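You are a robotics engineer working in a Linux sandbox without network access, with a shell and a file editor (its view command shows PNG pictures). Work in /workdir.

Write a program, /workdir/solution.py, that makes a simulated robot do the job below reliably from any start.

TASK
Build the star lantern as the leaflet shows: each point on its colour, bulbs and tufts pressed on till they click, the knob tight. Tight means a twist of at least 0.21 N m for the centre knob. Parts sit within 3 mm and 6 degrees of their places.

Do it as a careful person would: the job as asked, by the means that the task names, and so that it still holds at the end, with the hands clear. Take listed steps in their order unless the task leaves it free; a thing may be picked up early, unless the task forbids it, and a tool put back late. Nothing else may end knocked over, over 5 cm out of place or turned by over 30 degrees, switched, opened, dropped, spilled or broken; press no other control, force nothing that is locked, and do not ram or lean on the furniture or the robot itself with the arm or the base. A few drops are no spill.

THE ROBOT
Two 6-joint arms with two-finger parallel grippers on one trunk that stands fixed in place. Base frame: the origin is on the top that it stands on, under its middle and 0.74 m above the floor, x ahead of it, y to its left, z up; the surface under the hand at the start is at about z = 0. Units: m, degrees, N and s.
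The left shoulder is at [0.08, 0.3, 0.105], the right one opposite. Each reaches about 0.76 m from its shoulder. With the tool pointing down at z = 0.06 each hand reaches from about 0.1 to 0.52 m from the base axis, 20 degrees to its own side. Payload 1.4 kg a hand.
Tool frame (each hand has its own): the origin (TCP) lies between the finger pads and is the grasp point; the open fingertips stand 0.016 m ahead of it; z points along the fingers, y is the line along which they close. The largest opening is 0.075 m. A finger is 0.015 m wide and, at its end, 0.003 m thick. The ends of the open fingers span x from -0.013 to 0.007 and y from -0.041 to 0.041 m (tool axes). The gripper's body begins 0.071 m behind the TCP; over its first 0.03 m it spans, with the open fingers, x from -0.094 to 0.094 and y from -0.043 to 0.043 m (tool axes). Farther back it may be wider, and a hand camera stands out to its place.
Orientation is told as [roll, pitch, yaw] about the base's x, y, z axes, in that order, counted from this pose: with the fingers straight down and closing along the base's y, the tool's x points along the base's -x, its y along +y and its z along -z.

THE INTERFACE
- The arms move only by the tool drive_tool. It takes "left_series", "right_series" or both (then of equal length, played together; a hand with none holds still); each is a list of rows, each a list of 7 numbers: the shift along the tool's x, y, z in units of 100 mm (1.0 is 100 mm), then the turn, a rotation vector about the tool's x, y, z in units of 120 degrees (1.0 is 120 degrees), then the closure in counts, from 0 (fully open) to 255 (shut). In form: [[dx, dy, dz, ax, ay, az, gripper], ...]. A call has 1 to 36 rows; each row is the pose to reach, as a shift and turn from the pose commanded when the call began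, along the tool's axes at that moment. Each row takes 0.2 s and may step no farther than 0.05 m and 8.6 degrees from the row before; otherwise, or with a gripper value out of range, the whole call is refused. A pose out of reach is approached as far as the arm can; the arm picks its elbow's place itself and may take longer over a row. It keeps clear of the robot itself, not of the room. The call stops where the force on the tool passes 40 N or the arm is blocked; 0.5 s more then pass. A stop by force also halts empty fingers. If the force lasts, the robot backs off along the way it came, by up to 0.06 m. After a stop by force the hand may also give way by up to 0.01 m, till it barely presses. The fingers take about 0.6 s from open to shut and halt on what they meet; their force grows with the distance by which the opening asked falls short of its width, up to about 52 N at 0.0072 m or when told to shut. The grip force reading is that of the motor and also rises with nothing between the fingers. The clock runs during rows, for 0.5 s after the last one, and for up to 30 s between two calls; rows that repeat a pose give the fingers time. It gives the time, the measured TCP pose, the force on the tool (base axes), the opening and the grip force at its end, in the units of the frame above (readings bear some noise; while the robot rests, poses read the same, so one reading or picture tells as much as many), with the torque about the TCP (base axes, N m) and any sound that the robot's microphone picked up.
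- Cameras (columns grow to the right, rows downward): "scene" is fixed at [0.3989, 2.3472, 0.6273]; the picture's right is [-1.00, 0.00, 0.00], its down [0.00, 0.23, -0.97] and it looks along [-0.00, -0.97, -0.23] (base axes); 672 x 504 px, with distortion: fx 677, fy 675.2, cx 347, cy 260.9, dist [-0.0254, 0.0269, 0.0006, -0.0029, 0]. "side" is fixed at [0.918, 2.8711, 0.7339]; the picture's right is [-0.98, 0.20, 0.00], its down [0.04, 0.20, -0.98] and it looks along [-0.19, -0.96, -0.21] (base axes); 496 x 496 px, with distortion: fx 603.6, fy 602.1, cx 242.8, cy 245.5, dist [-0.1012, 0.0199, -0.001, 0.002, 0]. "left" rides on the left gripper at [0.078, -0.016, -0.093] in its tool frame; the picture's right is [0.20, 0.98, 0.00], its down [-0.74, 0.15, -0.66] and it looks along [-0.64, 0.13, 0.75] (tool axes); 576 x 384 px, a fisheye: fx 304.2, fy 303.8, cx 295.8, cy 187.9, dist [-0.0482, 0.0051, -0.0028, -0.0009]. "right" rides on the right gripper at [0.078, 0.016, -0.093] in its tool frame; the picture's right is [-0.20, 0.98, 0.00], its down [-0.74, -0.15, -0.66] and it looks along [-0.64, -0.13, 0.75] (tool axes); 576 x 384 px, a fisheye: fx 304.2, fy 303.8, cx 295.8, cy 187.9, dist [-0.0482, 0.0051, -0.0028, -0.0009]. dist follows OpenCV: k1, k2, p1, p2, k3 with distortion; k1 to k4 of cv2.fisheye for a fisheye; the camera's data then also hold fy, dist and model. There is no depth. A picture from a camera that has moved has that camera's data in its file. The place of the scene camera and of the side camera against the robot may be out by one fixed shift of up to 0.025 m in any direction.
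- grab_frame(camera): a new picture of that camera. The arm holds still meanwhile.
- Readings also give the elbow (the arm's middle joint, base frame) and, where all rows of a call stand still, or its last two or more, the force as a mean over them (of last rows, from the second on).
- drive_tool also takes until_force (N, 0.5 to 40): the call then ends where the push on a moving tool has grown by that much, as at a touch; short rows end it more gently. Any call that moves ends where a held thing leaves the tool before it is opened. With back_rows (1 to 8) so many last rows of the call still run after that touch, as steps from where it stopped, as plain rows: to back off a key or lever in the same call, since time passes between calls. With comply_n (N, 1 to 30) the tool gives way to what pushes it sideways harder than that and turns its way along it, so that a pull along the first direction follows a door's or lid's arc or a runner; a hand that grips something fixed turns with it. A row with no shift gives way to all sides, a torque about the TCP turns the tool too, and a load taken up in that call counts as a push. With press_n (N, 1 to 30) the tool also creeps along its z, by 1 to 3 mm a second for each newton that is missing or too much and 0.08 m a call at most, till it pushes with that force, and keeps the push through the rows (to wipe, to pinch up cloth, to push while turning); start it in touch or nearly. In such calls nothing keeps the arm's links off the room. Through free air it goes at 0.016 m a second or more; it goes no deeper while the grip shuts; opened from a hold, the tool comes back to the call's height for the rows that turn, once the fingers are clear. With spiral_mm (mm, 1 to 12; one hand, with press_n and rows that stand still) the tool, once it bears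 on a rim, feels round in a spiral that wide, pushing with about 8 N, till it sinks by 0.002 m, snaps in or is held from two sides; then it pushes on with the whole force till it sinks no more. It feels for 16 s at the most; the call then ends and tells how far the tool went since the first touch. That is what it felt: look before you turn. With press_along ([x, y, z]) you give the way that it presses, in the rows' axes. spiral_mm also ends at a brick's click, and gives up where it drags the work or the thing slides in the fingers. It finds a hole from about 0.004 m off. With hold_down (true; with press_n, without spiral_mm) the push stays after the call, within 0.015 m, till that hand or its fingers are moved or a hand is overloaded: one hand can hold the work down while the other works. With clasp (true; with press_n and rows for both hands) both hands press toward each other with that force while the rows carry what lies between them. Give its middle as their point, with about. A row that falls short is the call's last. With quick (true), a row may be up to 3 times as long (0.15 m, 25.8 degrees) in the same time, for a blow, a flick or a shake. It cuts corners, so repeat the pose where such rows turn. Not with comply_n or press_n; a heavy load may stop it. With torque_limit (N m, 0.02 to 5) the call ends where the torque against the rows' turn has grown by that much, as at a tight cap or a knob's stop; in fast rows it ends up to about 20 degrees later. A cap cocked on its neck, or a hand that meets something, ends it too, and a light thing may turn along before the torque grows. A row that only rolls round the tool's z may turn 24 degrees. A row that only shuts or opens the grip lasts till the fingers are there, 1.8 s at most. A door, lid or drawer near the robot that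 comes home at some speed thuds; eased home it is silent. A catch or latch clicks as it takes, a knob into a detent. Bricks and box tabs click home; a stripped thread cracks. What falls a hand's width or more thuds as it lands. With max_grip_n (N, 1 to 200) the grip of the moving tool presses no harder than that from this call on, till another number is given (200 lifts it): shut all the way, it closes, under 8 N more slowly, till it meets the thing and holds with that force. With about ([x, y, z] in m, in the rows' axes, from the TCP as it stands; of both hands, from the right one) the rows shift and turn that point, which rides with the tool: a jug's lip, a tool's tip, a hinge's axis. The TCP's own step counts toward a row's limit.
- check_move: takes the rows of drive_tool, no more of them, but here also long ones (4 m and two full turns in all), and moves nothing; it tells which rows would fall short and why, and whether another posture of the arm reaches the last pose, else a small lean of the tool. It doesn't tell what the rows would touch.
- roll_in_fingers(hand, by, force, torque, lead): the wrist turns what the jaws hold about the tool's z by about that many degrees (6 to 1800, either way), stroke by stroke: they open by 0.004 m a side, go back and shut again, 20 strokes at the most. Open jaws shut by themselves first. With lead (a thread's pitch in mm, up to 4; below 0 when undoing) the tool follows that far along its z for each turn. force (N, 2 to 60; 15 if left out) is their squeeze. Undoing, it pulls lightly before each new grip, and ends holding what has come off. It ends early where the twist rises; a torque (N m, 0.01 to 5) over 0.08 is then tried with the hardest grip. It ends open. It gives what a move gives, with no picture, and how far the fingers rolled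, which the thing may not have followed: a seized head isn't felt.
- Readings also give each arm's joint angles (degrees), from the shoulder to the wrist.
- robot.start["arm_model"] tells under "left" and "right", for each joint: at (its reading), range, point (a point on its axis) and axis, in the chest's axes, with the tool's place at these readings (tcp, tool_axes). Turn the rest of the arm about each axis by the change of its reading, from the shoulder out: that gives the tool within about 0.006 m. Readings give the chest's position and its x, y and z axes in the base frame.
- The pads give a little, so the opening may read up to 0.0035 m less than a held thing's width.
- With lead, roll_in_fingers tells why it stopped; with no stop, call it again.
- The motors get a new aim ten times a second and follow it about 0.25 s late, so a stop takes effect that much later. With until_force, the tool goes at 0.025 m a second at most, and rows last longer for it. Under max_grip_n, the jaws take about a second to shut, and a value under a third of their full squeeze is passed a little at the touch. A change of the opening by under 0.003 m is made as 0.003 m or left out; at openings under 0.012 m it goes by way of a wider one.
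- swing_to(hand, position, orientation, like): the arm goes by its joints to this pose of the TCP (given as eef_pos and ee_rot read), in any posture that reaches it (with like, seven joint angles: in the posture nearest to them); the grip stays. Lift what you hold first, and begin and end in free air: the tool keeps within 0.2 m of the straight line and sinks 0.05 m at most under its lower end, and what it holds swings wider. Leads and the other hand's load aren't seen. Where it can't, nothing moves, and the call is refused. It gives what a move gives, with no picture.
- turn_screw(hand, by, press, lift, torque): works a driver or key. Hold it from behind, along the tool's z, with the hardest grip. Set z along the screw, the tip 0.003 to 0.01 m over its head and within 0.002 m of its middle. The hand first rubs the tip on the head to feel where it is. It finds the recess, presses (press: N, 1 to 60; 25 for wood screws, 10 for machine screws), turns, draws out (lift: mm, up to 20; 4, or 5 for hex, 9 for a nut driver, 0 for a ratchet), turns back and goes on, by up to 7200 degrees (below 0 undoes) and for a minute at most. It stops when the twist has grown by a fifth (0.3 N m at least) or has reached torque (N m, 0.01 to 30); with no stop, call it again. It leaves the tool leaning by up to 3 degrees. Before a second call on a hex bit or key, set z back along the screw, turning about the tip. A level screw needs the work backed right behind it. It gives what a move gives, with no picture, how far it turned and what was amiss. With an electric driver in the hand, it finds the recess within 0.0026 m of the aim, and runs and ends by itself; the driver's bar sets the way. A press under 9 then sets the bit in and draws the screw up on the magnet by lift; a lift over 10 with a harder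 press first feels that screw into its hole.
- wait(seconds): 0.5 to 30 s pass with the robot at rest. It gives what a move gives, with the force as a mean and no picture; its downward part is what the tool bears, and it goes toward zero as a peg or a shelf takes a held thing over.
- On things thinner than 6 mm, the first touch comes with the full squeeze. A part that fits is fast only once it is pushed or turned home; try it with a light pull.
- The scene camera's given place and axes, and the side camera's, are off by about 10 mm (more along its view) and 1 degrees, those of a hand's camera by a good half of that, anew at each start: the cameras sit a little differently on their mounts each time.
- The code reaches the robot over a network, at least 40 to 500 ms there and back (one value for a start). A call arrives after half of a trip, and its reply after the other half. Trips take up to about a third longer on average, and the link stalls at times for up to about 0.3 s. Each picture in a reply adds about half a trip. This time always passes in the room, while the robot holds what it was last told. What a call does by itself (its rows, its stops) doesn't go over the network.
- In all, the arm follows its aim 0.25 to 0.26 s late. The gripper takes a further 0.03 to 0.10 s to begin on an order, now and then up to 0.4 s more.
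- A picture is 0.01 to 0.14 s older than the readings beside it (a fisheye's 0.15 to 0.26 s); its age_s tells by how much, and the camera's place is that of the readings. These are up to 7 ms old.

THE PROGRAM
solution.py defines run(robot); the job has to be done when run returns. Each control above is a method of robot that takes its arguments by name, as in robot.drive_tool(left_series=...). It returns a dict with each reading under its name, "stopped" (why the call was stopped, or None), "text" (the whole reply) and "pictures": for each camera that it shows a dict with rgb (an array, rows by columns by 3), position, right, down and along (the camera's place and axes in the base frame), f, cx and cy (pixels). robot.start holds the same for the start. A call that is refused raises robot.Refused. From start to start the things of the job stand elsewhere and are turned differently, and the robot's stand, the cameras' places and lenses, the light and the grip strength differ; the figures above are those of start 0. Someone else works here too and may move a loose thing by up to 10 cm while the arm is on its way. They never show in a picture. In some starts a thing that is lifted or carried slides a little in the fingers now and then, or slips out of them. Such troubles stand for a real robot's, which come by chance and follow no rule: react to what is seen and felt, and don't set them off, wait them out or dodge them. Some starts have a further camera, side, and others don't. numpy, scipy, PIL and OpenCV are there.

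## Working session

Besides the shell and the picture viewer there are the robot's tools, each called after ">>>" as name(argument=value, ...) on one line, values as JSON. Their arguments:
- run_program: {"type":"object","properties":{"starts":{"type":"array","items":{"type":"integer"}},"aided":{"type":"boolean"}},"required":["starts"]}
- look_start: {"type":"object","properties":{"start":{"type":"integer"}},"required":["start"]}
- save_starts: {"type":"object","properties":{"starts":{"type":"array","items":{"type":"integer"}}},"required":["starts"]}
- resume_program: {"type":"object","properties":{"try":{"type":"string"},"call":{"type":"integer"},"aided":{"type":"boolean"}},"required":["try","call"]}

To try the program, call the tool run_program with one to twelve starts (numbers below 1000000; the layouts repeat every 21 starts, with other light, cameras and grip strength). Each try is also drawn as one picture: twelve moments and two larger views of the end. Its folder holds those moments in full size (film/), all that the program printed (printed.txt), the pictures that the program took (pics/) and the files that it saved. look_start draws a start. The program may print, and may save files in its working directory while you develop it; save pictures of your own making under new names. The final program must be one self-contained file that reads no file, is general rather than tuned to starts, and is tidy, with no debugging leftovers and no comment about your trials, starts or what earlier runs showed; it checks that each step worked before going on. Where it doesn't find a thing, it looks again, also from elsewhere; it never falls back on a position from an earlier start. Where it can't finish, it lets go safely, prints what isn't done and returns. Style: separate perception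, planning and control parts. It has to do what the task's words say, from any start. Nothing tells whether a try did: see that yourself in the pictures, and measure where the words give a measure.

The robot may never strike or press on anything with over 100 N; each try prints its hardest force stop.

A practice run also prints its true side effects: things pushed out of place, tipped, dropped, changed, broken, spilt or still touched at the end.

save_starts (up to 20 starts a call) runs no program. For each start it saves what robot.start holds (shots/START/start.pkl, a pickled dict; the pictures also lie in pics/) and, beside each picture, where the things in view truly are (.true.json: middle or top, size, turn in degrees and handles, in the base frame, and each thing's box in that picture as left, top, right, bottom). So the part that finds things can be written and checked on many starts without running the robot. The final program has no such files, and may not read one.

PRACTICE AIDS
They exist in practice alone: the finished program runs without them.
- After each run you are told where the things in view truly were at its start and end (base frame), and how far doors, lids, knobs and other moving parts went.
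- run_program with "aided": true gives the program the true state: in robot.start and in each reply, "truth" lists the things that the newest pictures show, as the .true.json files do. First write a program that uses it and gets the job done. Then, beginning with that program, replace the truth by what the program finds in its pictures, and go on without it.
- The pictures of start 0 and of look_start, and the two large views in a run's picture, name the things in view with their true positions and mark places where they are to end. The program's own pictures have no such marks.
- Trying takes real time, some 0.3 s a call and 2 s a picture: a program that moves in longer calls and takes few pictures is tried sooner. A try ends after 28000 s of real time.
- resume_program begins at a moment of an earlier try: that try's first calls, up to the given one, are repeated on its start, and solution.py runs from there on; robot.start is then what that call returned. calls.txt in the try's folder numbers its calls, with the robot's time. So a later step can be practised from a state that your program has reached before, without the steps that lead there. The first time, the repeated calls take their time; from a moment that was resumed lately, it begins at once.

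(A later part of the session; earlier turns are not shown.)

View /workdir/tmp/a.png

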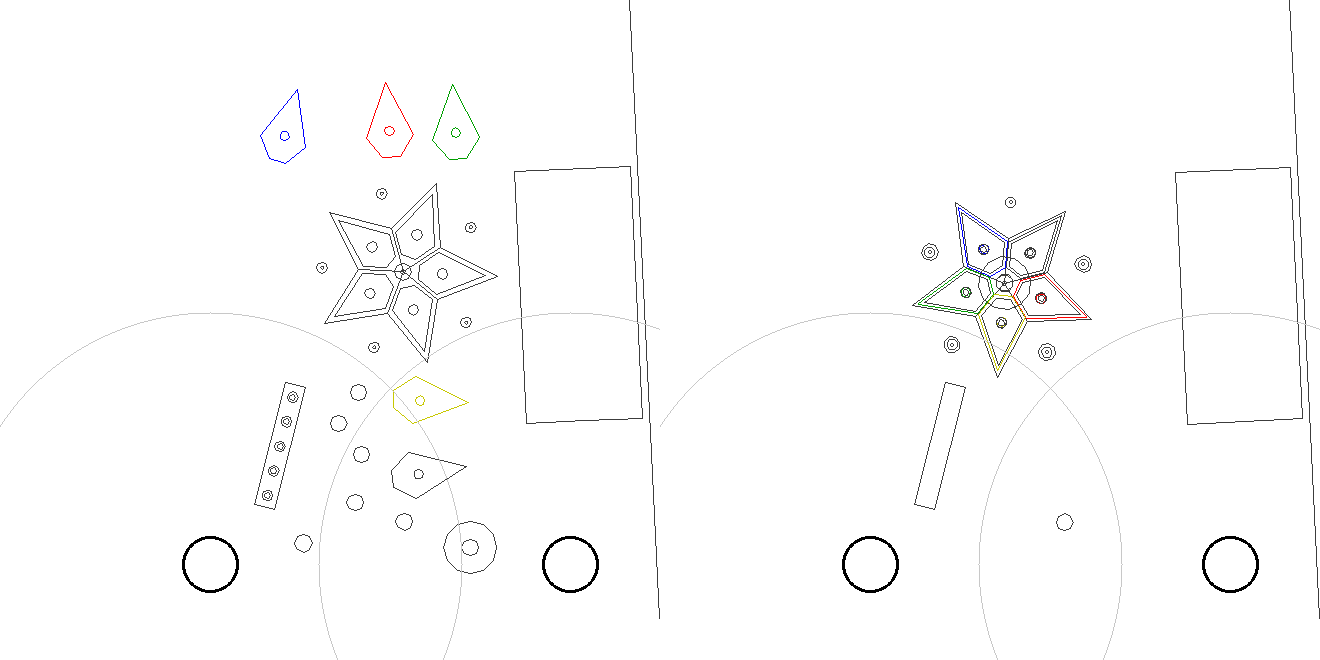

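```bash
cd /workdir && cat parts/57_reach.py && wc -l parts/*.py
```

```text
# =============================================================================
# Planning: bringing far things within reach
# =============================================================================

FAIR_REACH, BEST_REACH, HANDY_POINT, FRAME_ROOM = (0.22, 0.42), (0.3, 0.38), 0.65, 0.18
SHUT_TIPS = np.array([(x, y, z) for x, z in FINGERTIPS[:, ::2] for y in (-2.5 * MM, 2.5 * MM)])


def reach_to(places):
    """The distance of places from the nearer arm."""
    return np.min([np.linalg.norm((places - chain.base)[..., :2], axis=-1) for chain in CHAINS.values()], axis=0)


def plan_frame_shift(world, frame, band):
    """A free shift over the table that brings the frame's distance from an arm toward a band; or None."""
    def misfit(places):
        return np.abs(reach_to(places) - np.clip(reach_to(places), *band))

    centre, shifts = frame.pose[:3, 3] * [1, 1, 0], table_grid(0.01, [(-0.11, 0.115)] * 2)
    shifts = shifts[np.abs(np.linalg.norm(shifts, axis=1) - 0.065) < 0.05]
    others = [t for t in world.things if t.pose is not None and t is not frame and t not in frame.mounted]
    rims = np.vstack([apply(t.pose, footprint(body, 10 * MM)) for t in others for body in t.shape.bodies]) * [1, 1, 0]
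    needed = np.minimum(np.linalg.norm(rims - centre, axis=1) - 0.003, FRAME_ROOM)
    free = np.all(from_segment(rims, centre, centre + shifts) > needed, axis=1)
    gains = misfit(centre) - misfit(centre + shifts)
    worth = np.where(free & (gains > 0.025), gains - 0.25 * np.linalg.norm(shifts, axis=1), 0)
    worth[np.linalg.norm(centre + shifts, axis=1) < min(np.linalg.norm(centre), 0.3)] = 0
    return shifts[worth.argmax()] if worth.max() > 0 else None


def plan_slide(rooms, kind, place, shift):
    """The hand and the grip with which a handle of a kind is slid from a place by shift; or None."""
    costs = np.array([np.max([grip_costs(room, kind, shifted(place, shift * share), 0.03) for share in (0, 0.5, 1)], axis=0)
                      for room in rooms.values()])
    hand, pitch, heading = np.unravel_index(costs.argmin(), costs.shape)
    return (list(rooms)[hand], grip_pose(kind, HEADINGS[heading], PITCHES[pitch])) if np.isfinite(costs.min()) else None


def nearer_places(world, rooms, point):
    """Free shifts over the table after which a far point can be gripped, and what that costs; best first."""
    shifts = table_grid(0.015, [(-0.135, 0.14)] * 2)
    lengths, reach = np.linalg.norm(shifts, axis=1), reach_to(point.pose[:3, 3] + shifts)
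    ways = apply(point.pose, footprint(point.shape.corners, 8 * MM)) + shifts[:, None, None] * np.linspace(0.25, 1, 7)[:, None, None]
    free = ~taken(world.standing(but=point), ways.reshape(-1, 3), 0.01).reshape(len(shifts), -1).any(1)
    shifts = shifts[free & (lengths < 0.14) & (reach < reach_to(point.pose[:3, 3]) - 0.015) & (reach > HANDY_POINT - 0.02)]
    costs = np.array([min(grip_costs(room, point.kind, shifted(point.pose, shift)).min() for room in rooms.values())
                      + 10 * np.linalg.norm(shift) for shift in shifts])
    return [(shifts[i], costs[i]) for i in np.argsort(costs) if np.isfinite(costs[i])]


def plan_draw(places, rooms, point):
    """The hand, the spot of its fingertips and its pose on a point's top, and the shift to one of the places; or None."""
    lead, swing, pitch, roll = np.reshape(np.meshgrid(np.arange(14, 25, 5) * MM, np.arange(-15, 16, 5) * DEG,
                                                      np.arange(50, 73, 4) * DEG, np.arange(-105, 106, 15) * DEG), (4, -1))
    offers = []
    for hand, room in rooms.items():
        away = unit((point.pose[:3, 3] - room.arm.chain.base) * [1, 1, 0])
        rots = tool_turn(bearing(away) + swing, pitch, roll)
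        tips = SHUT_TIPS[(rots @ SHUT_TIPS.T)[:, 2].argmin(1)]
        tools = pose(point.pose[:3, 3] + UP * POINT_TOP * MM - lead[:, None] * away - np.einsum("nij,nj->ni", rots, tips), rots)
        at_start = tool_costs(room, tools, 0.03) + 150 * lead
        able = np.argsort(at_start)[:150]
        for shift, cost in places[:12]:
            costs = at_start[able] + tool_costs(room, shifted(tools[able], shift / 2), 0.03) + tool_costs(room, shifted(tools[able], shift), 0.03)
            best = able[costs.argmin()]
            offers.append((cost + costs.min() / 3, hand, tips[best], inverse(point.pose) @ tools[best], shift))
    best = min(offers, key=lambda offer: offer[0], default=(np.inf,))
    return best[1:] if np.isfinite(best[0]) else None
   145 parts/10_geometry.py
   281 parts/20_shapes.py
   107 parts/30_vision.py
   422 parts/40_world.py
   247 parts/45_search.py
   164 parts/50_room.py
    58 parts/52_views.py
   209 parts/55_grips.py
    70 parts/57_reach.py
   210 parts/60_control.py
    95 parts/65_rig.py
   174 parts/67_survey.py
   279 parts/68_skills.py
   202 parts/70_task.py
  2663 total
```

```bash
cd /workdir && cat parts/70_task.py
```

```text
# =============================================================================
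# The job
# =============================================================================

STEPS = (["bulb"] * 5 + [f"{colour} point" for colour in ("yellow", "red", "white", "blue", "green")]
         + ["rosette", "knob", "tightening"] + ["tuft"] * 5)
TRIES, SLIDES, AWKWARD_SEAT, AWKWARD_CARRY = 24, 8, 2.5, 10.5


def kit():
    things = [Thing("frame", frame_shape()), Thing("leaflet", leaflet_shape()), Thing("block", block_shape())]
    things += [Thing("point", point_shape(colour), colour) for colour in ARM_COLOURS]
    things += [Thing("rosette", rosette_shape()), Thing("knob", knob_shape())]
    return things + [Thing(kind, shape) for kind, shape in (("tuft", tuft_shape()), ("bulb", bulb_shape())) for _ in range(5)]


class Builder:
    """Takes the leaflet's steps in their order, and each again after a trouble."""

    def __init__(self, rig):
        self.rig, self.world, self.frame, self.hands = rig, rig.world, rig.frame, Hands(rig)
        self.steps, self.twists = list(STEPS), []
        self.part = self.seat = self.plan = None
        self.failed, self.last_seen, self.slides_left = [], {}, SLIDES

    def loose(self, name):
        return [thing for thing in self.world.things if thing.name == name and thing not in self.frame.mounted]

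    def free_seats(self, name):
        used = [part.seat[:2, 3] for part in self.frame.mounted if part.name == name]
        return [seat for seat in SEATS[name] if all(np.linalg.norm(seat[:2, 3] - other) > 0.01 for other in used)]

    def choose(self, name):
        """The loose part of this name that lies on a seat, else the one that is the easiest to mount; and its seat."""
        parts, seats = [thing for thing in self.loose(name) if thing.pose is not None], self.free_seats(name)
        for part, seat in itertools.product(parts, seats):
            if np.linalg.norm((self.frame.pose @ seat - part.pose)[:2, 3]) < 0.02:
                return part, seat

        def costs(thing, place):
            return np.array([grip_costs(room, thing.kind, place).min(1) for room in self.rig.rooms_for(thing).values()])

        sources = np.array([costs(part, part.pose) for part in parts])
        targets = np.array([costs(parts[0], self.frame.pose @ seat) for seat in seats])
        table = (sources[:, None] + targets).min((2, 3)).clip(None, 50)
        order = min(itertools.permutations(range(len(seats)), len(parts)), key=lambda o: (table[range(len(o)), o] ** 2).sum())
        first = table[range(len(order)), order].argmin()
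        return parts[first], seats[order[first]]

    def locate(self, name):
        """Looks for the frame and for the loose parts of a name, if they are not known."""
        for kind in dict.fromkeys(("frame", name)):
            things = self.loose(kind)
            unknown = [thing for thing in things if thing.pose is None]
            if unknown and (kind in self.last_seen or unknown == things):
                look_for(self.rig, unknown, self.last_seen.pop(kind, None))

    def take_arm(self, hand):
        """The arm that is to work, once the other one is out of its way."""
        self.rig.park(self.rig.other(self.rig.arms[hand]))
        return self.rig.arms[hand]

    def lose(self, thing):
        """Gives up the place of a thing, to look for it round there."""
        self.last_seen[thing.name] = (self.rig.arms[thing.holder].tool if thing.holder else thing.pose)[:3, 3]
        for other in list(filter(in_block, self.world.standing())) if in_block(thing) else [thing]:
            self.world.forget(other)

    def shift_frame(self, band):
        """Slides the frame toward a band of distances from an arm, if there is room; returns whether it did."""
        shift = plan_frame_shift(self.world, self.frame, band) if self.slides_left else None
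        handle = [self.frame, *(part for part in self.frame.mounted if part.kind in ("rosette", "knob"))][-1]
        plan = None if shift is None else plan_slide(self.rig.rooms_for(handle), handle.kind, handle.pose, shift)
        if plan:
            log("== slide", plan[0], self.frame.pose[:2, 3], shift * 1000)
            self.slides_left -= 1
            self.hands.slide_frame(self.take_arm(plan[0]), handle, plan[1], shift)
            self.lose(self.frame)
        return plan is not None

    def bring_point_nearer(self, point):
        """Draws a far point toward an arm if there is room; returns whether it did."""
        places = nearer_places(self.world, self.rig.rooms_for(point), point)
        plan = plan_draw(places, self.rig.rooms_for(point, opening=2 * MM), point)
        if plan:
            log("== draw", plan[0], point.pose[:2, 3], plan[3] * 1000)
            self.hands.draw(self.take_arm(plan[0]), point, *plan[1:])
        return plan is not None

    def rests_on_seat(self, part, seat):
        """Whether a part that needs no fastening has been seen at its place."""
        sideways, height, turned = self.hands.off_seat(None, part, seat)
        return part.kind in RESTING and sideways < 0.003 and abs(height) < 0.0035 and turned < 5 * DEG

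    def fetch(self, name):
        """Picks up the next part of a name, unless it is at its place or something has first to be brought nearer."""
        self.part, self.seat = self.choose(name)
        if self.rests_on_seat(self.part, self.seat):
            self.world.attach(self.part, self.frame, self.seat)
            return
        rooms = self.rig.rooms_for(self.part, spare=SPARE * (1 - min(self.failed.count(None), 3)))
        goal, self.plan = self.frame.pose @ self.seat, None
        awkward = min(grip_costs(room, self.part.kind, goal).min() for room in rooms.values()) > AWKWARD_SEAT
        if self.shift_frame(BEST_REACH if awkward or len(self.failed) > 2 else FAIR_REACH):
            return
        self.plan = plan_transfer(self.world, rooms, self.part, goal, self.failed)
        far = self.plan is None or self.plan.cost > AWKWARD_CARRY + 2 * len(self.failed)
        if far and self.part.kind == "point" and not tipped(self.part) and self.bring_point_nearer(self.part):
            return
        if self.plan is None:
            raise Trouble(f"the {name} is out of reach")
        arm = self.take_arm(self.plan.hand)
        log("==", name, arm.hand, "cost", round(self.plan.cost, 1), "pitch", round(self.plan.pitch / DEG), self.part.pose[:2, 3], "" if self.plan.staging is None else self.plan.staging[:2, 3])
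        self.hands.pick(arm, self.part, self.plan.grip)

    def deliver(self):
        """Takes the held part to its seat; to the table instead if it is to be gripped anew."""
        part, staging = self.part, self.plan.staging
        arm = self.take_arm(part.holder)
        target = self.frame.pose @ self.seat if staging is None else staging
        place = easiest_turn(self.rig.rooms_for(part)[arm.hand], part, target, staging is None)
        if place is None or self.failed.count(self.plan) > 1 + (part.kind == "bulb"):
            self.put_away(arm, part)
            self.lose(part)
        elif staging is None:
            self.hands.mount(arm, part, inverse(self.frame.pose) @ place)
        else:
            self.hands.set_down(arm, part, place)

    def put_away(self, arm, part):
        place = easiest_spot(self.world, self.rig.rooms_for(part)[arm.hand], part)
        if place is None:
            raise Trouble(f"there is no place to put the {part.name} down")
        self.hands.set_down(arm, part, place)

    def tighten(self):
        knob = next(part for part in self.frame.mounted if part.kind == "knob")
        self.plan = plan_stroke(self.rig.rooms_for(knob), knob, self.failed)
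        if self.plan is None:
            raise Trouble("no hand can turn the knob")
        log("== tighten", self.plan.hand, np.array([self.plan.pitch, self.plan.heading, self.plan.sweep]) / DEG)
        self.hands.tighten(self.take_arm(self.plan.hand), knob, self.plan, self.twists)

    def recover(self, trouble):
        """Gets the hands clear and gives up the places of things that have gone."""
        log("!! TROUBLE", trouble)
        gone = [trouble.doubted] if trouble.doubted else []
        if not isinstance(trouble, Missing):
            self.failed.append(self.plan)
        for arm in self.rig.arms.values():
            if not parked(arm):
                gone += filter(None, [self.hands.back_off(arm)])
        for thing in dict.fromkeys(gone):
            self.lose(self.frame if thing in self.frame.mounted else thing)

    def take_step(self, name):
        left = len(self.loose(name))
        self.failed, self.plan = [], None
        for _ in range(TRIES):
            try:
                self.locate(name)
                if name == "tightening":
                    return self.tighten()
                if self.part and self.part.holder:
                    self.deliver()
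                else:
                    self.fetch(name)
            except Trouble as trouble:
                self.recover(trouble)
            if len(self.loose(name)) < left:
                return None
        raise Trouble(f"the {name} fails again and again")

    def build(self):
        while self.steps:
            self.take_step(self.steps[0])
            self.steps.pop(0)
            log_step(self)

    def let_go(self):
        """Puts down what a hand still holds and takes both hands away from the work."""
        for arm in self.rig.arms.values():
            with suppress(Trouble, self.rig.robot.Refused):
                if self.rig.held(arm):
                    self.put_away(arm, self.rig.held(arm))
            with suppress(Trouble, self.rig.robot.Refused):
                self.rig.park(arm)


def run(robot):
    builder = Builder(Rig(robot, World(kit())))
    try:
        look_round(builder.rig)
        builder.build()
    except (Trouble, robot.Refused) as trouble:
        print(f"Giving up: {trouble}. Not done: {', '.join(builder.steps)}.")
    else:
        print("The lantern is built.")
    finally:
        builder.let_go()
```

```bash
cd /workdir && cat parts/68_skills.py && cat tmp/pv.py tmp/top.py tmp/t3.py
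```

```text
# =============================================================================
# Handling the parts
# =============================================================================

HELD_SPREAD = np.array([1.0 * MM, 0.3 * MM, 0.6 * MM, 0.4 * DEG, 1.0 * DEG, 1.5 * DEG])
SET_SPREAD = np.array([2 * MM, 2 * MM, 0.5 * MM, 0.3 * DEG, 0.3 * DEG, 2 * DEG])
# The rim that each kind has to pass on the way down: its height above the seat, and the aim's tolerance.
RIMS = {kind: np.array(sizes) * MM for kind, sizes in
        {"bulb": (10, 0.6), "tuft": (10.2, 0.6), "point": (7, 1.0), "rosette": (24.2, 0.6), "knob": (7, 0.6)}.items()}
REST_SPREAD = np.array([2.5 * MM, 2.5 * MM, 2 * MM, 1.5 * DEG, 1.5 * DEG, 3 * DEG])
BESIDE, OVER_POINTS = 0.01, 0.056
# Where to try for a hole in turn, ahead of the hand and to its left (mm).
TRIALS = ((0, 0), (0, 0), (-1.6, 0), (1.6, 0), (0, 1.6), (0, -1.6), (-3.2, 0), (3.2, 0))
CLICK_FORCES = (10, 16, 22, 27, 32, 36, 39, 39)
DRAWING_FORCE = 3
THREAD_PITCH, TIGHT, SNUG = 1.25 * MM, 0.36, 0.08


class Hands:
    """Picks parts up, sets them down and mounts them."""

    def __init__(self, rig):
        self.rig, self.world, self.frame = rig, rig.world, rig.frame

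    @staticmethod
    def grips(arm, thing):
        return -0.005 < arm.opening - GRIPS[thing.kind][1] * MM < 0.003

    def close_on(self, arm, thing):
        arm.fingers(0, max_grip_n=GRIPS[thing.kind][2])
        log("opening", arm.opening, arm.reply[arm.hand + "_grip_force"])
        if not self.grips(arm, thing):
            arm.fingers(approach_opening(thing))
            raise Trouble(f"the fingers did not close on the {thing.name}", thing)

    def line_up(self, arm, point, goal, tolerance, things, with_yaw=False):
        """Looks and trims until a picture shows that a point of the tool will come down as in the pose goal()."""
        for slack in (1, 1, 1.5, 2, 3):
            self.rig.watch(arm, *things)
            log("miss", arm.miss(point(), goal(), with_yaw) * 1000)
            if arm.miss(point(), goal(), with_yaw) < slack * tolerance:
                return
            arm.settle(point(), goal(), 0.7 * tolerance, with_yaw)
        raise Trouble("the hand does not line up")

    def grasp(self, arm, thing, grip):
        """Closes the fingers on a thing; returns its pose in the tool's axes."""
        def over(height):
            return shifted(above_table(thing.pose @ grip), (UP + thing.pose[:3, 2] * [0.5, 0.5, 0]) * height)

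        clear = min(apply(thing.pose, thing.shape.corners)[:, 2].max() - apply(over(0), FINGERTIPS)[:, 2].min(), 0.035) + 0.008
        arm.closure = closure_for(approach_opening(thing))
        self.rig.approach(arm, lambda: over(clear), thing)
        arm.line(over(clear))
        self.rig.watch(arm, thing)
        arm.line(over(0.005))
        self.line_up(arm, lambda: PAD, lambda: over(0), 0.0012, [thing])
        for _ in range(3):
            arm.dip(arm.aim(PAD, over(0.0005))[1])
            if arm.tool[2, 3] < over(0.003)[2, 3]:
                break
        self.rig.watch(arm, thing)
        held = inverse(arm.tool) @ thing.pose
        log("grip off", difference(arm.tool, over(0)) * ([1000] * 3 + [1 / DEG] * 3))
        self.close_on(arm, thing)
        return squeezed(held)

    def pick(self, arm, thing, grip):
        held = self.grasp(arm, thing, grip)
        self.world.put(thing, held, HELD_SPREAD * [1, 1, 1, 1, 1, 1 + 3 * (thing.kind == "point")], arm.hand)
        arm.rise(0.06)
        self.rig.look(arm, thing)
        log("held", difference(thing.pose, inverse(grip)) * ([1000] * 3 + [1 / DEG] * 3))
        if not self.grips(arm, thing):
            raise Trouble(f"the {thing.name} has slipped out")

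    def release(self, arm, thing):
        """Lets go and lifts the hand; returns whether a picture shows the thing where it was left."""
        arm.fingers((GRIPS[thing.kind][1] + 14) * MM)
        arm.rise(0.045)
        return self.rig.sees(arm, thing)

    def set_down(self, arm, thing, place):
        def over(height):
            return shifted(place @ inverse(thing.pose), UP * height)

        self.rig.hover(arm, over(0.03))
        self.rig.look(arm, thing)
        arm.line(over(0.006))
        arm.dip(arm.aim(thing.pose[:3, 3], over(-0.004))[1])
        arm.push(thing.pose[:3, 3], over(0), 2)
        arm.rest()
        off = difference(arm.tool @ thing.pose, place)
        log("set down", off * ([1000] * 3 + [1 / DEG] * 3))
        if off[2] > 0.007:
            raise Trouble(f"something lies under the {thing.name}")
        self.world.put(thing, nudged(place, off * [1, 1, 0, 0, 0, 1]), SET_SPREAD)
        self.release(arm, thing)

    def slide_frame(self, arm, handle, grip, shift):
        """Slides the frame over the table by a handle in its middle."""
        centre = self.grasp(arm, handle, grip)[:3, 3]
        arm.line(shifted(arm.tool, shift))
        arm.rest()
        self.world.put(self.frame, flat_pose(*apply(arm.tool, centre[None])[0, :2], yaw_of(self.frame.pose)), 2 * SET_SPREAD)
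        arm.fingers(approach_opening(handle))
        arm.rise(0.045)

    def draw(self, arm, point, tip, touch, shift):
        """Draws a point over the table with the shut fingers' tip pressed lightly on its top."""
        def over(height):
            return shifted(point.pose @ touch, UP * height)

        arm.closure = closure_for(0)
        self.rig.approach(arm, lambda: over(0.022), point)
        arm.line(over(0.008))
        self.line_up(arm, lambda: tip, lambda: over(0), 0.002, [point])
        arm.dip(arm.aim(tip, over(0))[1])
        arm.push(tip, over(0), DRAWING_FORCE)
        start = arm.tool
        log("touch", (apply(start, tip[None])[0] - point.pose[:3, 3]) * 1000)
        path = np.array([shifted(start, shift * share) for share in np.linspace(0, 1, 20)[1:]])
        arm.follow(arm.calibration.solve(path)[0], load=arm.pressing(tip, DRAWING_FORCE))
        moved = np.diff(apply(np.array([start, arm.tool]), tip[None]), axis=0)[0, 0] * [1, 1, 0]
        log("drawn", shift * 1000, moved * 1000, apply(arm.tool, tip[None])[0, 2] * 1000)
        self.world.put(point, shifted(point.pose, moved), NEW_SPREAD)
        arm.rise(0.04)
        self.rig.verify(arm, point)

    def off_seat(self, arm, thing, seat):
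        """How far a part lies from a seat on the frame: sideways, upward and in its turn."""
        off = inverse(self.frame.pose @ seat) @ (arm.tool @ thing.pose if thing.holder else thing.pose)
        log_seat(arm, thing, self.frame.pose @ seat)
        return np.hypot(*off[:2, 3]), off[2, 3], lean_of(off) if thing.shape.round else np.linalg.norm(difference(off, pose())[3:])

    def sink(self, arm, point, seat):
        """Lowers a point between its neighbours, outward of its seat where there is more room."""
        def over(height):
            return self.frame.pose @ seat @ pose([BESIDE, 0, height]) @ inverse(point.pose)

        self.rig.approach(arm, lambda: over(OVER_POINTS), self.frame, point)
        arm.line(over(OVER_POINTS))
        self.line_up(arm, lambda: point.pose[:3, 3], lambda: over(OVER_POINTS - 0.005), 0.003, [self.frame, point], True)
        arm.line(over(0.014))
        self.rig.look(arm, point)
        if self.off_seat(arm, point, seat)[1] > 0.024:
            raise Trouble(f"the {point.name} catches on the way down")

    def enter(self, arm, thing, seat, aside):
        """Lets a held part down on its seat, aiming aside of it; returns whether it goes in."""
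        def over(height):
            return shifted(self.frame.pose @ seat @ inverse(thing.pose), aside + UP * height)

        rim, tolerance = RIMS[thing.kind]
        arm.line(over(rim + 0.005))
        if self.off_seat(arm, thing, seat)[1] > rim + 0.015:
            raise Trouble(f"something is in the way of the {thing.name}")
        self.line_up(arm, lambda: thing.pose[:3, 3], lambda: over(rim - MM), tolerance, [self.frame, thing], not thing.shape.round)
        tip = thing.pose[:3, 3]
        arm.dip(arm.aim(tip, over(rim - 0.003))[1])
        log_seat(arm, thing, self.frame.pose @ seat, "dipped")
        arm.follow(np.linspace(arm.angles, arm.aim(tip, over(0)), 4)[1:])
        arm.push(tip, over(0), 4)
        sideways, height, _ = self.off_seat(arm, thing, seat)
        if height < -0.004 or sideways > 0.008:
            raise Trouble(f"the {thing.name} has come down beside its seat")
        if thing.kind == "knob":
            self.twist(arm, (arm.tool @ thing.pose)[:3, 3], 45 * DEG, 6)
            return self.stays_down(arm)
        if abs(height - rim) < 0.0045 and thing.shape.round:
            self.world.touch(arm.state(), thing, self.frame, height - rim)
        return height < max(rim / 2, rim - 0.006)

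    @staticmethod
    def stays_down(arm):
        """Whether what the hand grips holds against a light pull."""
        arm.rest()
        start = arm.tool
        arm.line(shifted(start, UP * 0.008))
        risen = arm.tool[2, 3] - start[2, 3]
        log("risen", risen * 1000)
        arm.line(start)
        return risen < 0.005

    @staticmethod
    def click(arm, thing, goal, clicks):
        """Presses a part ever harder till the microphone has counted more than so many clicks; returns whether it has."""
        tip, slanted = thing.pose[:3, 3], too_slanted(thing.kind, pitch_of(arm.tool))
        for force in CLICK_FORCES[:1 if slanted else None]:
            if arm.clicks > clicks:
                break
            arm.push(tip, goal, force, max_grip_n=max(GRIPS[thing.kind][2], 1.35 * force))
            log("pressed", force, arm.clicks - clicks, arm.reply[arm.hand + "_wrist_force"])
        arm.push(tip, goal, 3)
        if arm.clicks == clicks and not slanted:
            raise Trouble(f"the {thing.name} does not click")
        return arm.clicks > clicks

    def mount(self, arm, thing, seat):
        """Sets a held part on a seat of the frame, makes it fast if its kind needs that and the grip allows, and lets go."""
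        if thing.kind == "point":
            self.sink(arm, thing, seat)
        else:
            above = shifted(seat, UP * (RIMS[thing.kind][0] + 0.005))
            self.rig.approach(arm, lambda: self.frame.pose @ above @ inverse(thing.pose), self.frame, thing)
        axes, clicks = turn(2, bearing(arm.tool[:3, 1]) - np.pi / 2)[:, :2], arm.clicks
        if not any(self.enter(arm, thing, seat, axes @ trial * MM) for trial in TRIALS):
            raise Trouble(f"the {thing.name} does not go on its seat")
        fast = thing.kind == "knob" or thing.kind in PRESSED and self.click(arm, thing, self.frame.pose @ seat @ inverse(thing.pose), clicks)
        arm.rest()
        self.world.loosen(self.frame, NUDGE)
        if fast:
            self.world.attach(thing, self.frame, shifted(seat, UP * 0.006 * (thing.kind == "knob")))
        else:
            self.world.put_on(thing, self.frame, seat, REST_SPREAD)
        if not (self.release(arm, thing) or fast):
            self.rig.verify(arm, thing)

    @staticmethod
    def twist(arm, centre, angle, press):
        """Turns the hand clockwise about the upright axis through centre, pressing down there."""
        start = arm.tool
        turns = -np.linspace(0, angle, int(angle / (5 * DEG)) + 2)[1:]
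        path = arm.calibration.solve(pose(centre, turn(2, turns)) @ pose(-centre) @ start)[0]
        arm.follow(path, 3, arm.pressing(apply(inverse(start), centre[None])[0], press))

    def turn_knob(self, arm, knob, sweep, twists):
        """Turns the gripped knob by sweep or till it is tight, noting its twists; returns the angle and whether it is."""
        turned = 0.0
        while True:
            resistance = twists[-1] - np.median(twists) if len(twists) > 4 else 0.0
            if turned > sweep - 4 * DEG or (turned and resistance > TIGHT):
                return turned, resistance > TIGHT
            step, press = (8 * DEG, 14) if resistance > SNUG else (25 * DEG, 8)
            step = min(step, sweep - turned)
            self.twist(arm, knob.pose[:3, 3], step, press)
            twists.append(arm.twist_about(knob.pose[:3, 3]))
            turned += step

    def tighten(self, arm, knob, stroke, twists):
        """Screws the knob down stroke by stroke; twists holds what the wrist has felt of it so far."""
        def at(angle, height):
            return pose(knob.pose[:3, 3] + UP * height) @ grip_pose("knob", angle, stroke.pitch)

        heading, sweep, turned = stroke.heading, stroke.sweep, stroke.sweep / 2
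        arm.closure = closure_for(approach_opening(knob))
        self.rig.approach(arm, lambda: at(heading - turned, 0.012), self.frame, knob)
        arm.line(at(heading - turned, 0.006))
        for _ in range(int(2700 * DEG / sweep)):
            arm.follow(arm.calibration.solve(np.array([at(angle, 0.006) for angle in heading - np.linspace(turned, 0, 30)[1:]]))[0])
            self.world.loosen(self.frame, NUDGE)
            self.line_up(arm, lambda: PAD, lambda: at(heading, 0), 0.001, [self.frame, knob])
            arm.dip(arm.aim(PAD, at(heading, 0.002))[1])
            self.close_on(arm, knob)
            count = len(twists)  # dev
            turned, tight = self.turn_knob(arm, knob, sweep, twists)
            log("knob", round(turned / DEG), (inverse(self.frame.pose) @ knob.pose)[:3, 3] * 1000, yaw_of(self.frame.pose) / DEG, np.array(twists[count:]))
            lowered = shifted(knob.seat, -UP * THREAD_PITCH * turned / (2 * np.pi))
            self.world.attach(knob, self.frame, max(lowered, SEATS["knob"][0], key=lambda seat: seat[2, 3]))
            arm.rest()
            if tight:
                self.world.loosen(knob, np.r_[0, 0, 2 * MM, 0, 0, 0])
                if self.release(arm, knob) and self.off_seat(arm, knob, SEATS["knob"][0])[1] > 0.003:
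                    raise Trouble("the knob binds before it is down")
                return
            arm.fingers(approach_opening(knob))
        raise Trouble("the knob does not get tight")

    def back_off(self, arm):
        """Lifts the hand clear after a trouble; returns the part that has slipped out of it, if any."""
        thing = self.rig.held(arm)
        with suppress(Trouble):
            arm.rest()
            if thing is None and arm.closure == CLOSURES[0]:
                arm.fingers(arm.opening + 0.016)
            arm.rise(np.clip(0.13 - arm.tool[2, 3], 0.005, 0.07))
        return thing if thing and not self.grips(arm, thing) else None
from sv import *
import json
from PIL import Image
def pic_view(f,opening=.04):
    d=json.load(open(f[:-4]+'.json')); d['rgb']=np.array(Image.open(f).convert('RGB')); hand=f.split('_')[-1][:-4]
    cam=pose(d['position'],Rotation.from_matrix(np.array([d['right'],d['down'],d['along']]).T).as_matrix())
    ch=CHAINS[hand]; m=ch.solve(cam@inverse(Calibration(ch).nominal))[0]
    v=mkview((hand,d,m,give(-gravity(ch,m)),opening)); v.no=int(os.path.basename(f).split('_')[0]); return v
def pics(run,a,b):
    fs=[(int(os.path.basename(f).split('_')[0]),f) for f in glob.glob(f'/workdir/runs/{run}/pics/*.png')]
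    return [f for n,f in sorted(fs) if a<=n<=b and f.endswith(('left.png','right.png'))]
def ck(run,n):
    B=pickle.load(open(f'/workdir/runs/{run}/ck{n}.pkl','rb'))[0]; reshape(B.world); return B
def call_pics(run):
    calls=[int(l.split()[0]) for l in open(f'/workdir/runs/{run}/calls.txt') if 'grab_frame' in l]
    return dict(zip(calls,pics(run,1,99999)))
def cks(run): return sorted(int(os.path.basename(f)[2:-4]) for f in glob.glob(f'/workdir/runs/{run}/ck*.pkl'))
from pv import *
def top(W,extra=(),s=900):
    im=np.full((int(1.1*s),int(1.1*s),3),255,np.uint8); px=lambda p:np.c_[(.65-p[:,1])*s,(1.0-p[:,0])*s].round().astype(np.int32)
    for t in W.standing():
        for b in t.shape.bodies: cv2.polylines(im,[px(apply(t.pose,b)[ConvexHull(apply(t.pose,b)[:,:2]).vertices])],True,{'red':(0,0,255),'blue':(255,0,0),'green':(0,160,0),'yellow':(0,200,200)}.get(t.colour,(60,60,60)),1)
    for c in CHAINS.values(): cv2.circle(im,tuple(px(c.base[None])[0]),int(.045*s),(0,0,0),2); cv2.circle(im,tuple(px(c.base[None])[0]),int(.42*s),(200,200,200),1)
    for p in extra: cv2.circle(im,tuple(px(np.array([p]))[0]),3,(255,0,255),-1)
    return im
from top import *
B=ck('045_start114',1188); W=B.world; fr=B.frame
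print(fr.pose[:3,3],reach_to(fr.pose[:3,3]),B.slides_left,[ (fr.pose@s)[:2,3] for s in B.free_seats('tuft')])
for band in (FAIR_REACH,BEST_REACH): print(plan_frame_shift(W,fr,band))
for n in (44,66,279,527,751,986,1020):
    try: b=ck('045_start114',n)
    except Exception: continue
    print(n,b.frame.pose[:2,3],reach_to(b.frame.pose[:3,3]),plan_frame_shift(b.world,b.frame,FAIR_REACH),plan_frame_shift(b.world,b.frame,BEST_REACH))
cv2.imwrite('a.png',np.hstack([top(ck('045_start114',44).world,s=600),top(W,s=600)]))
```

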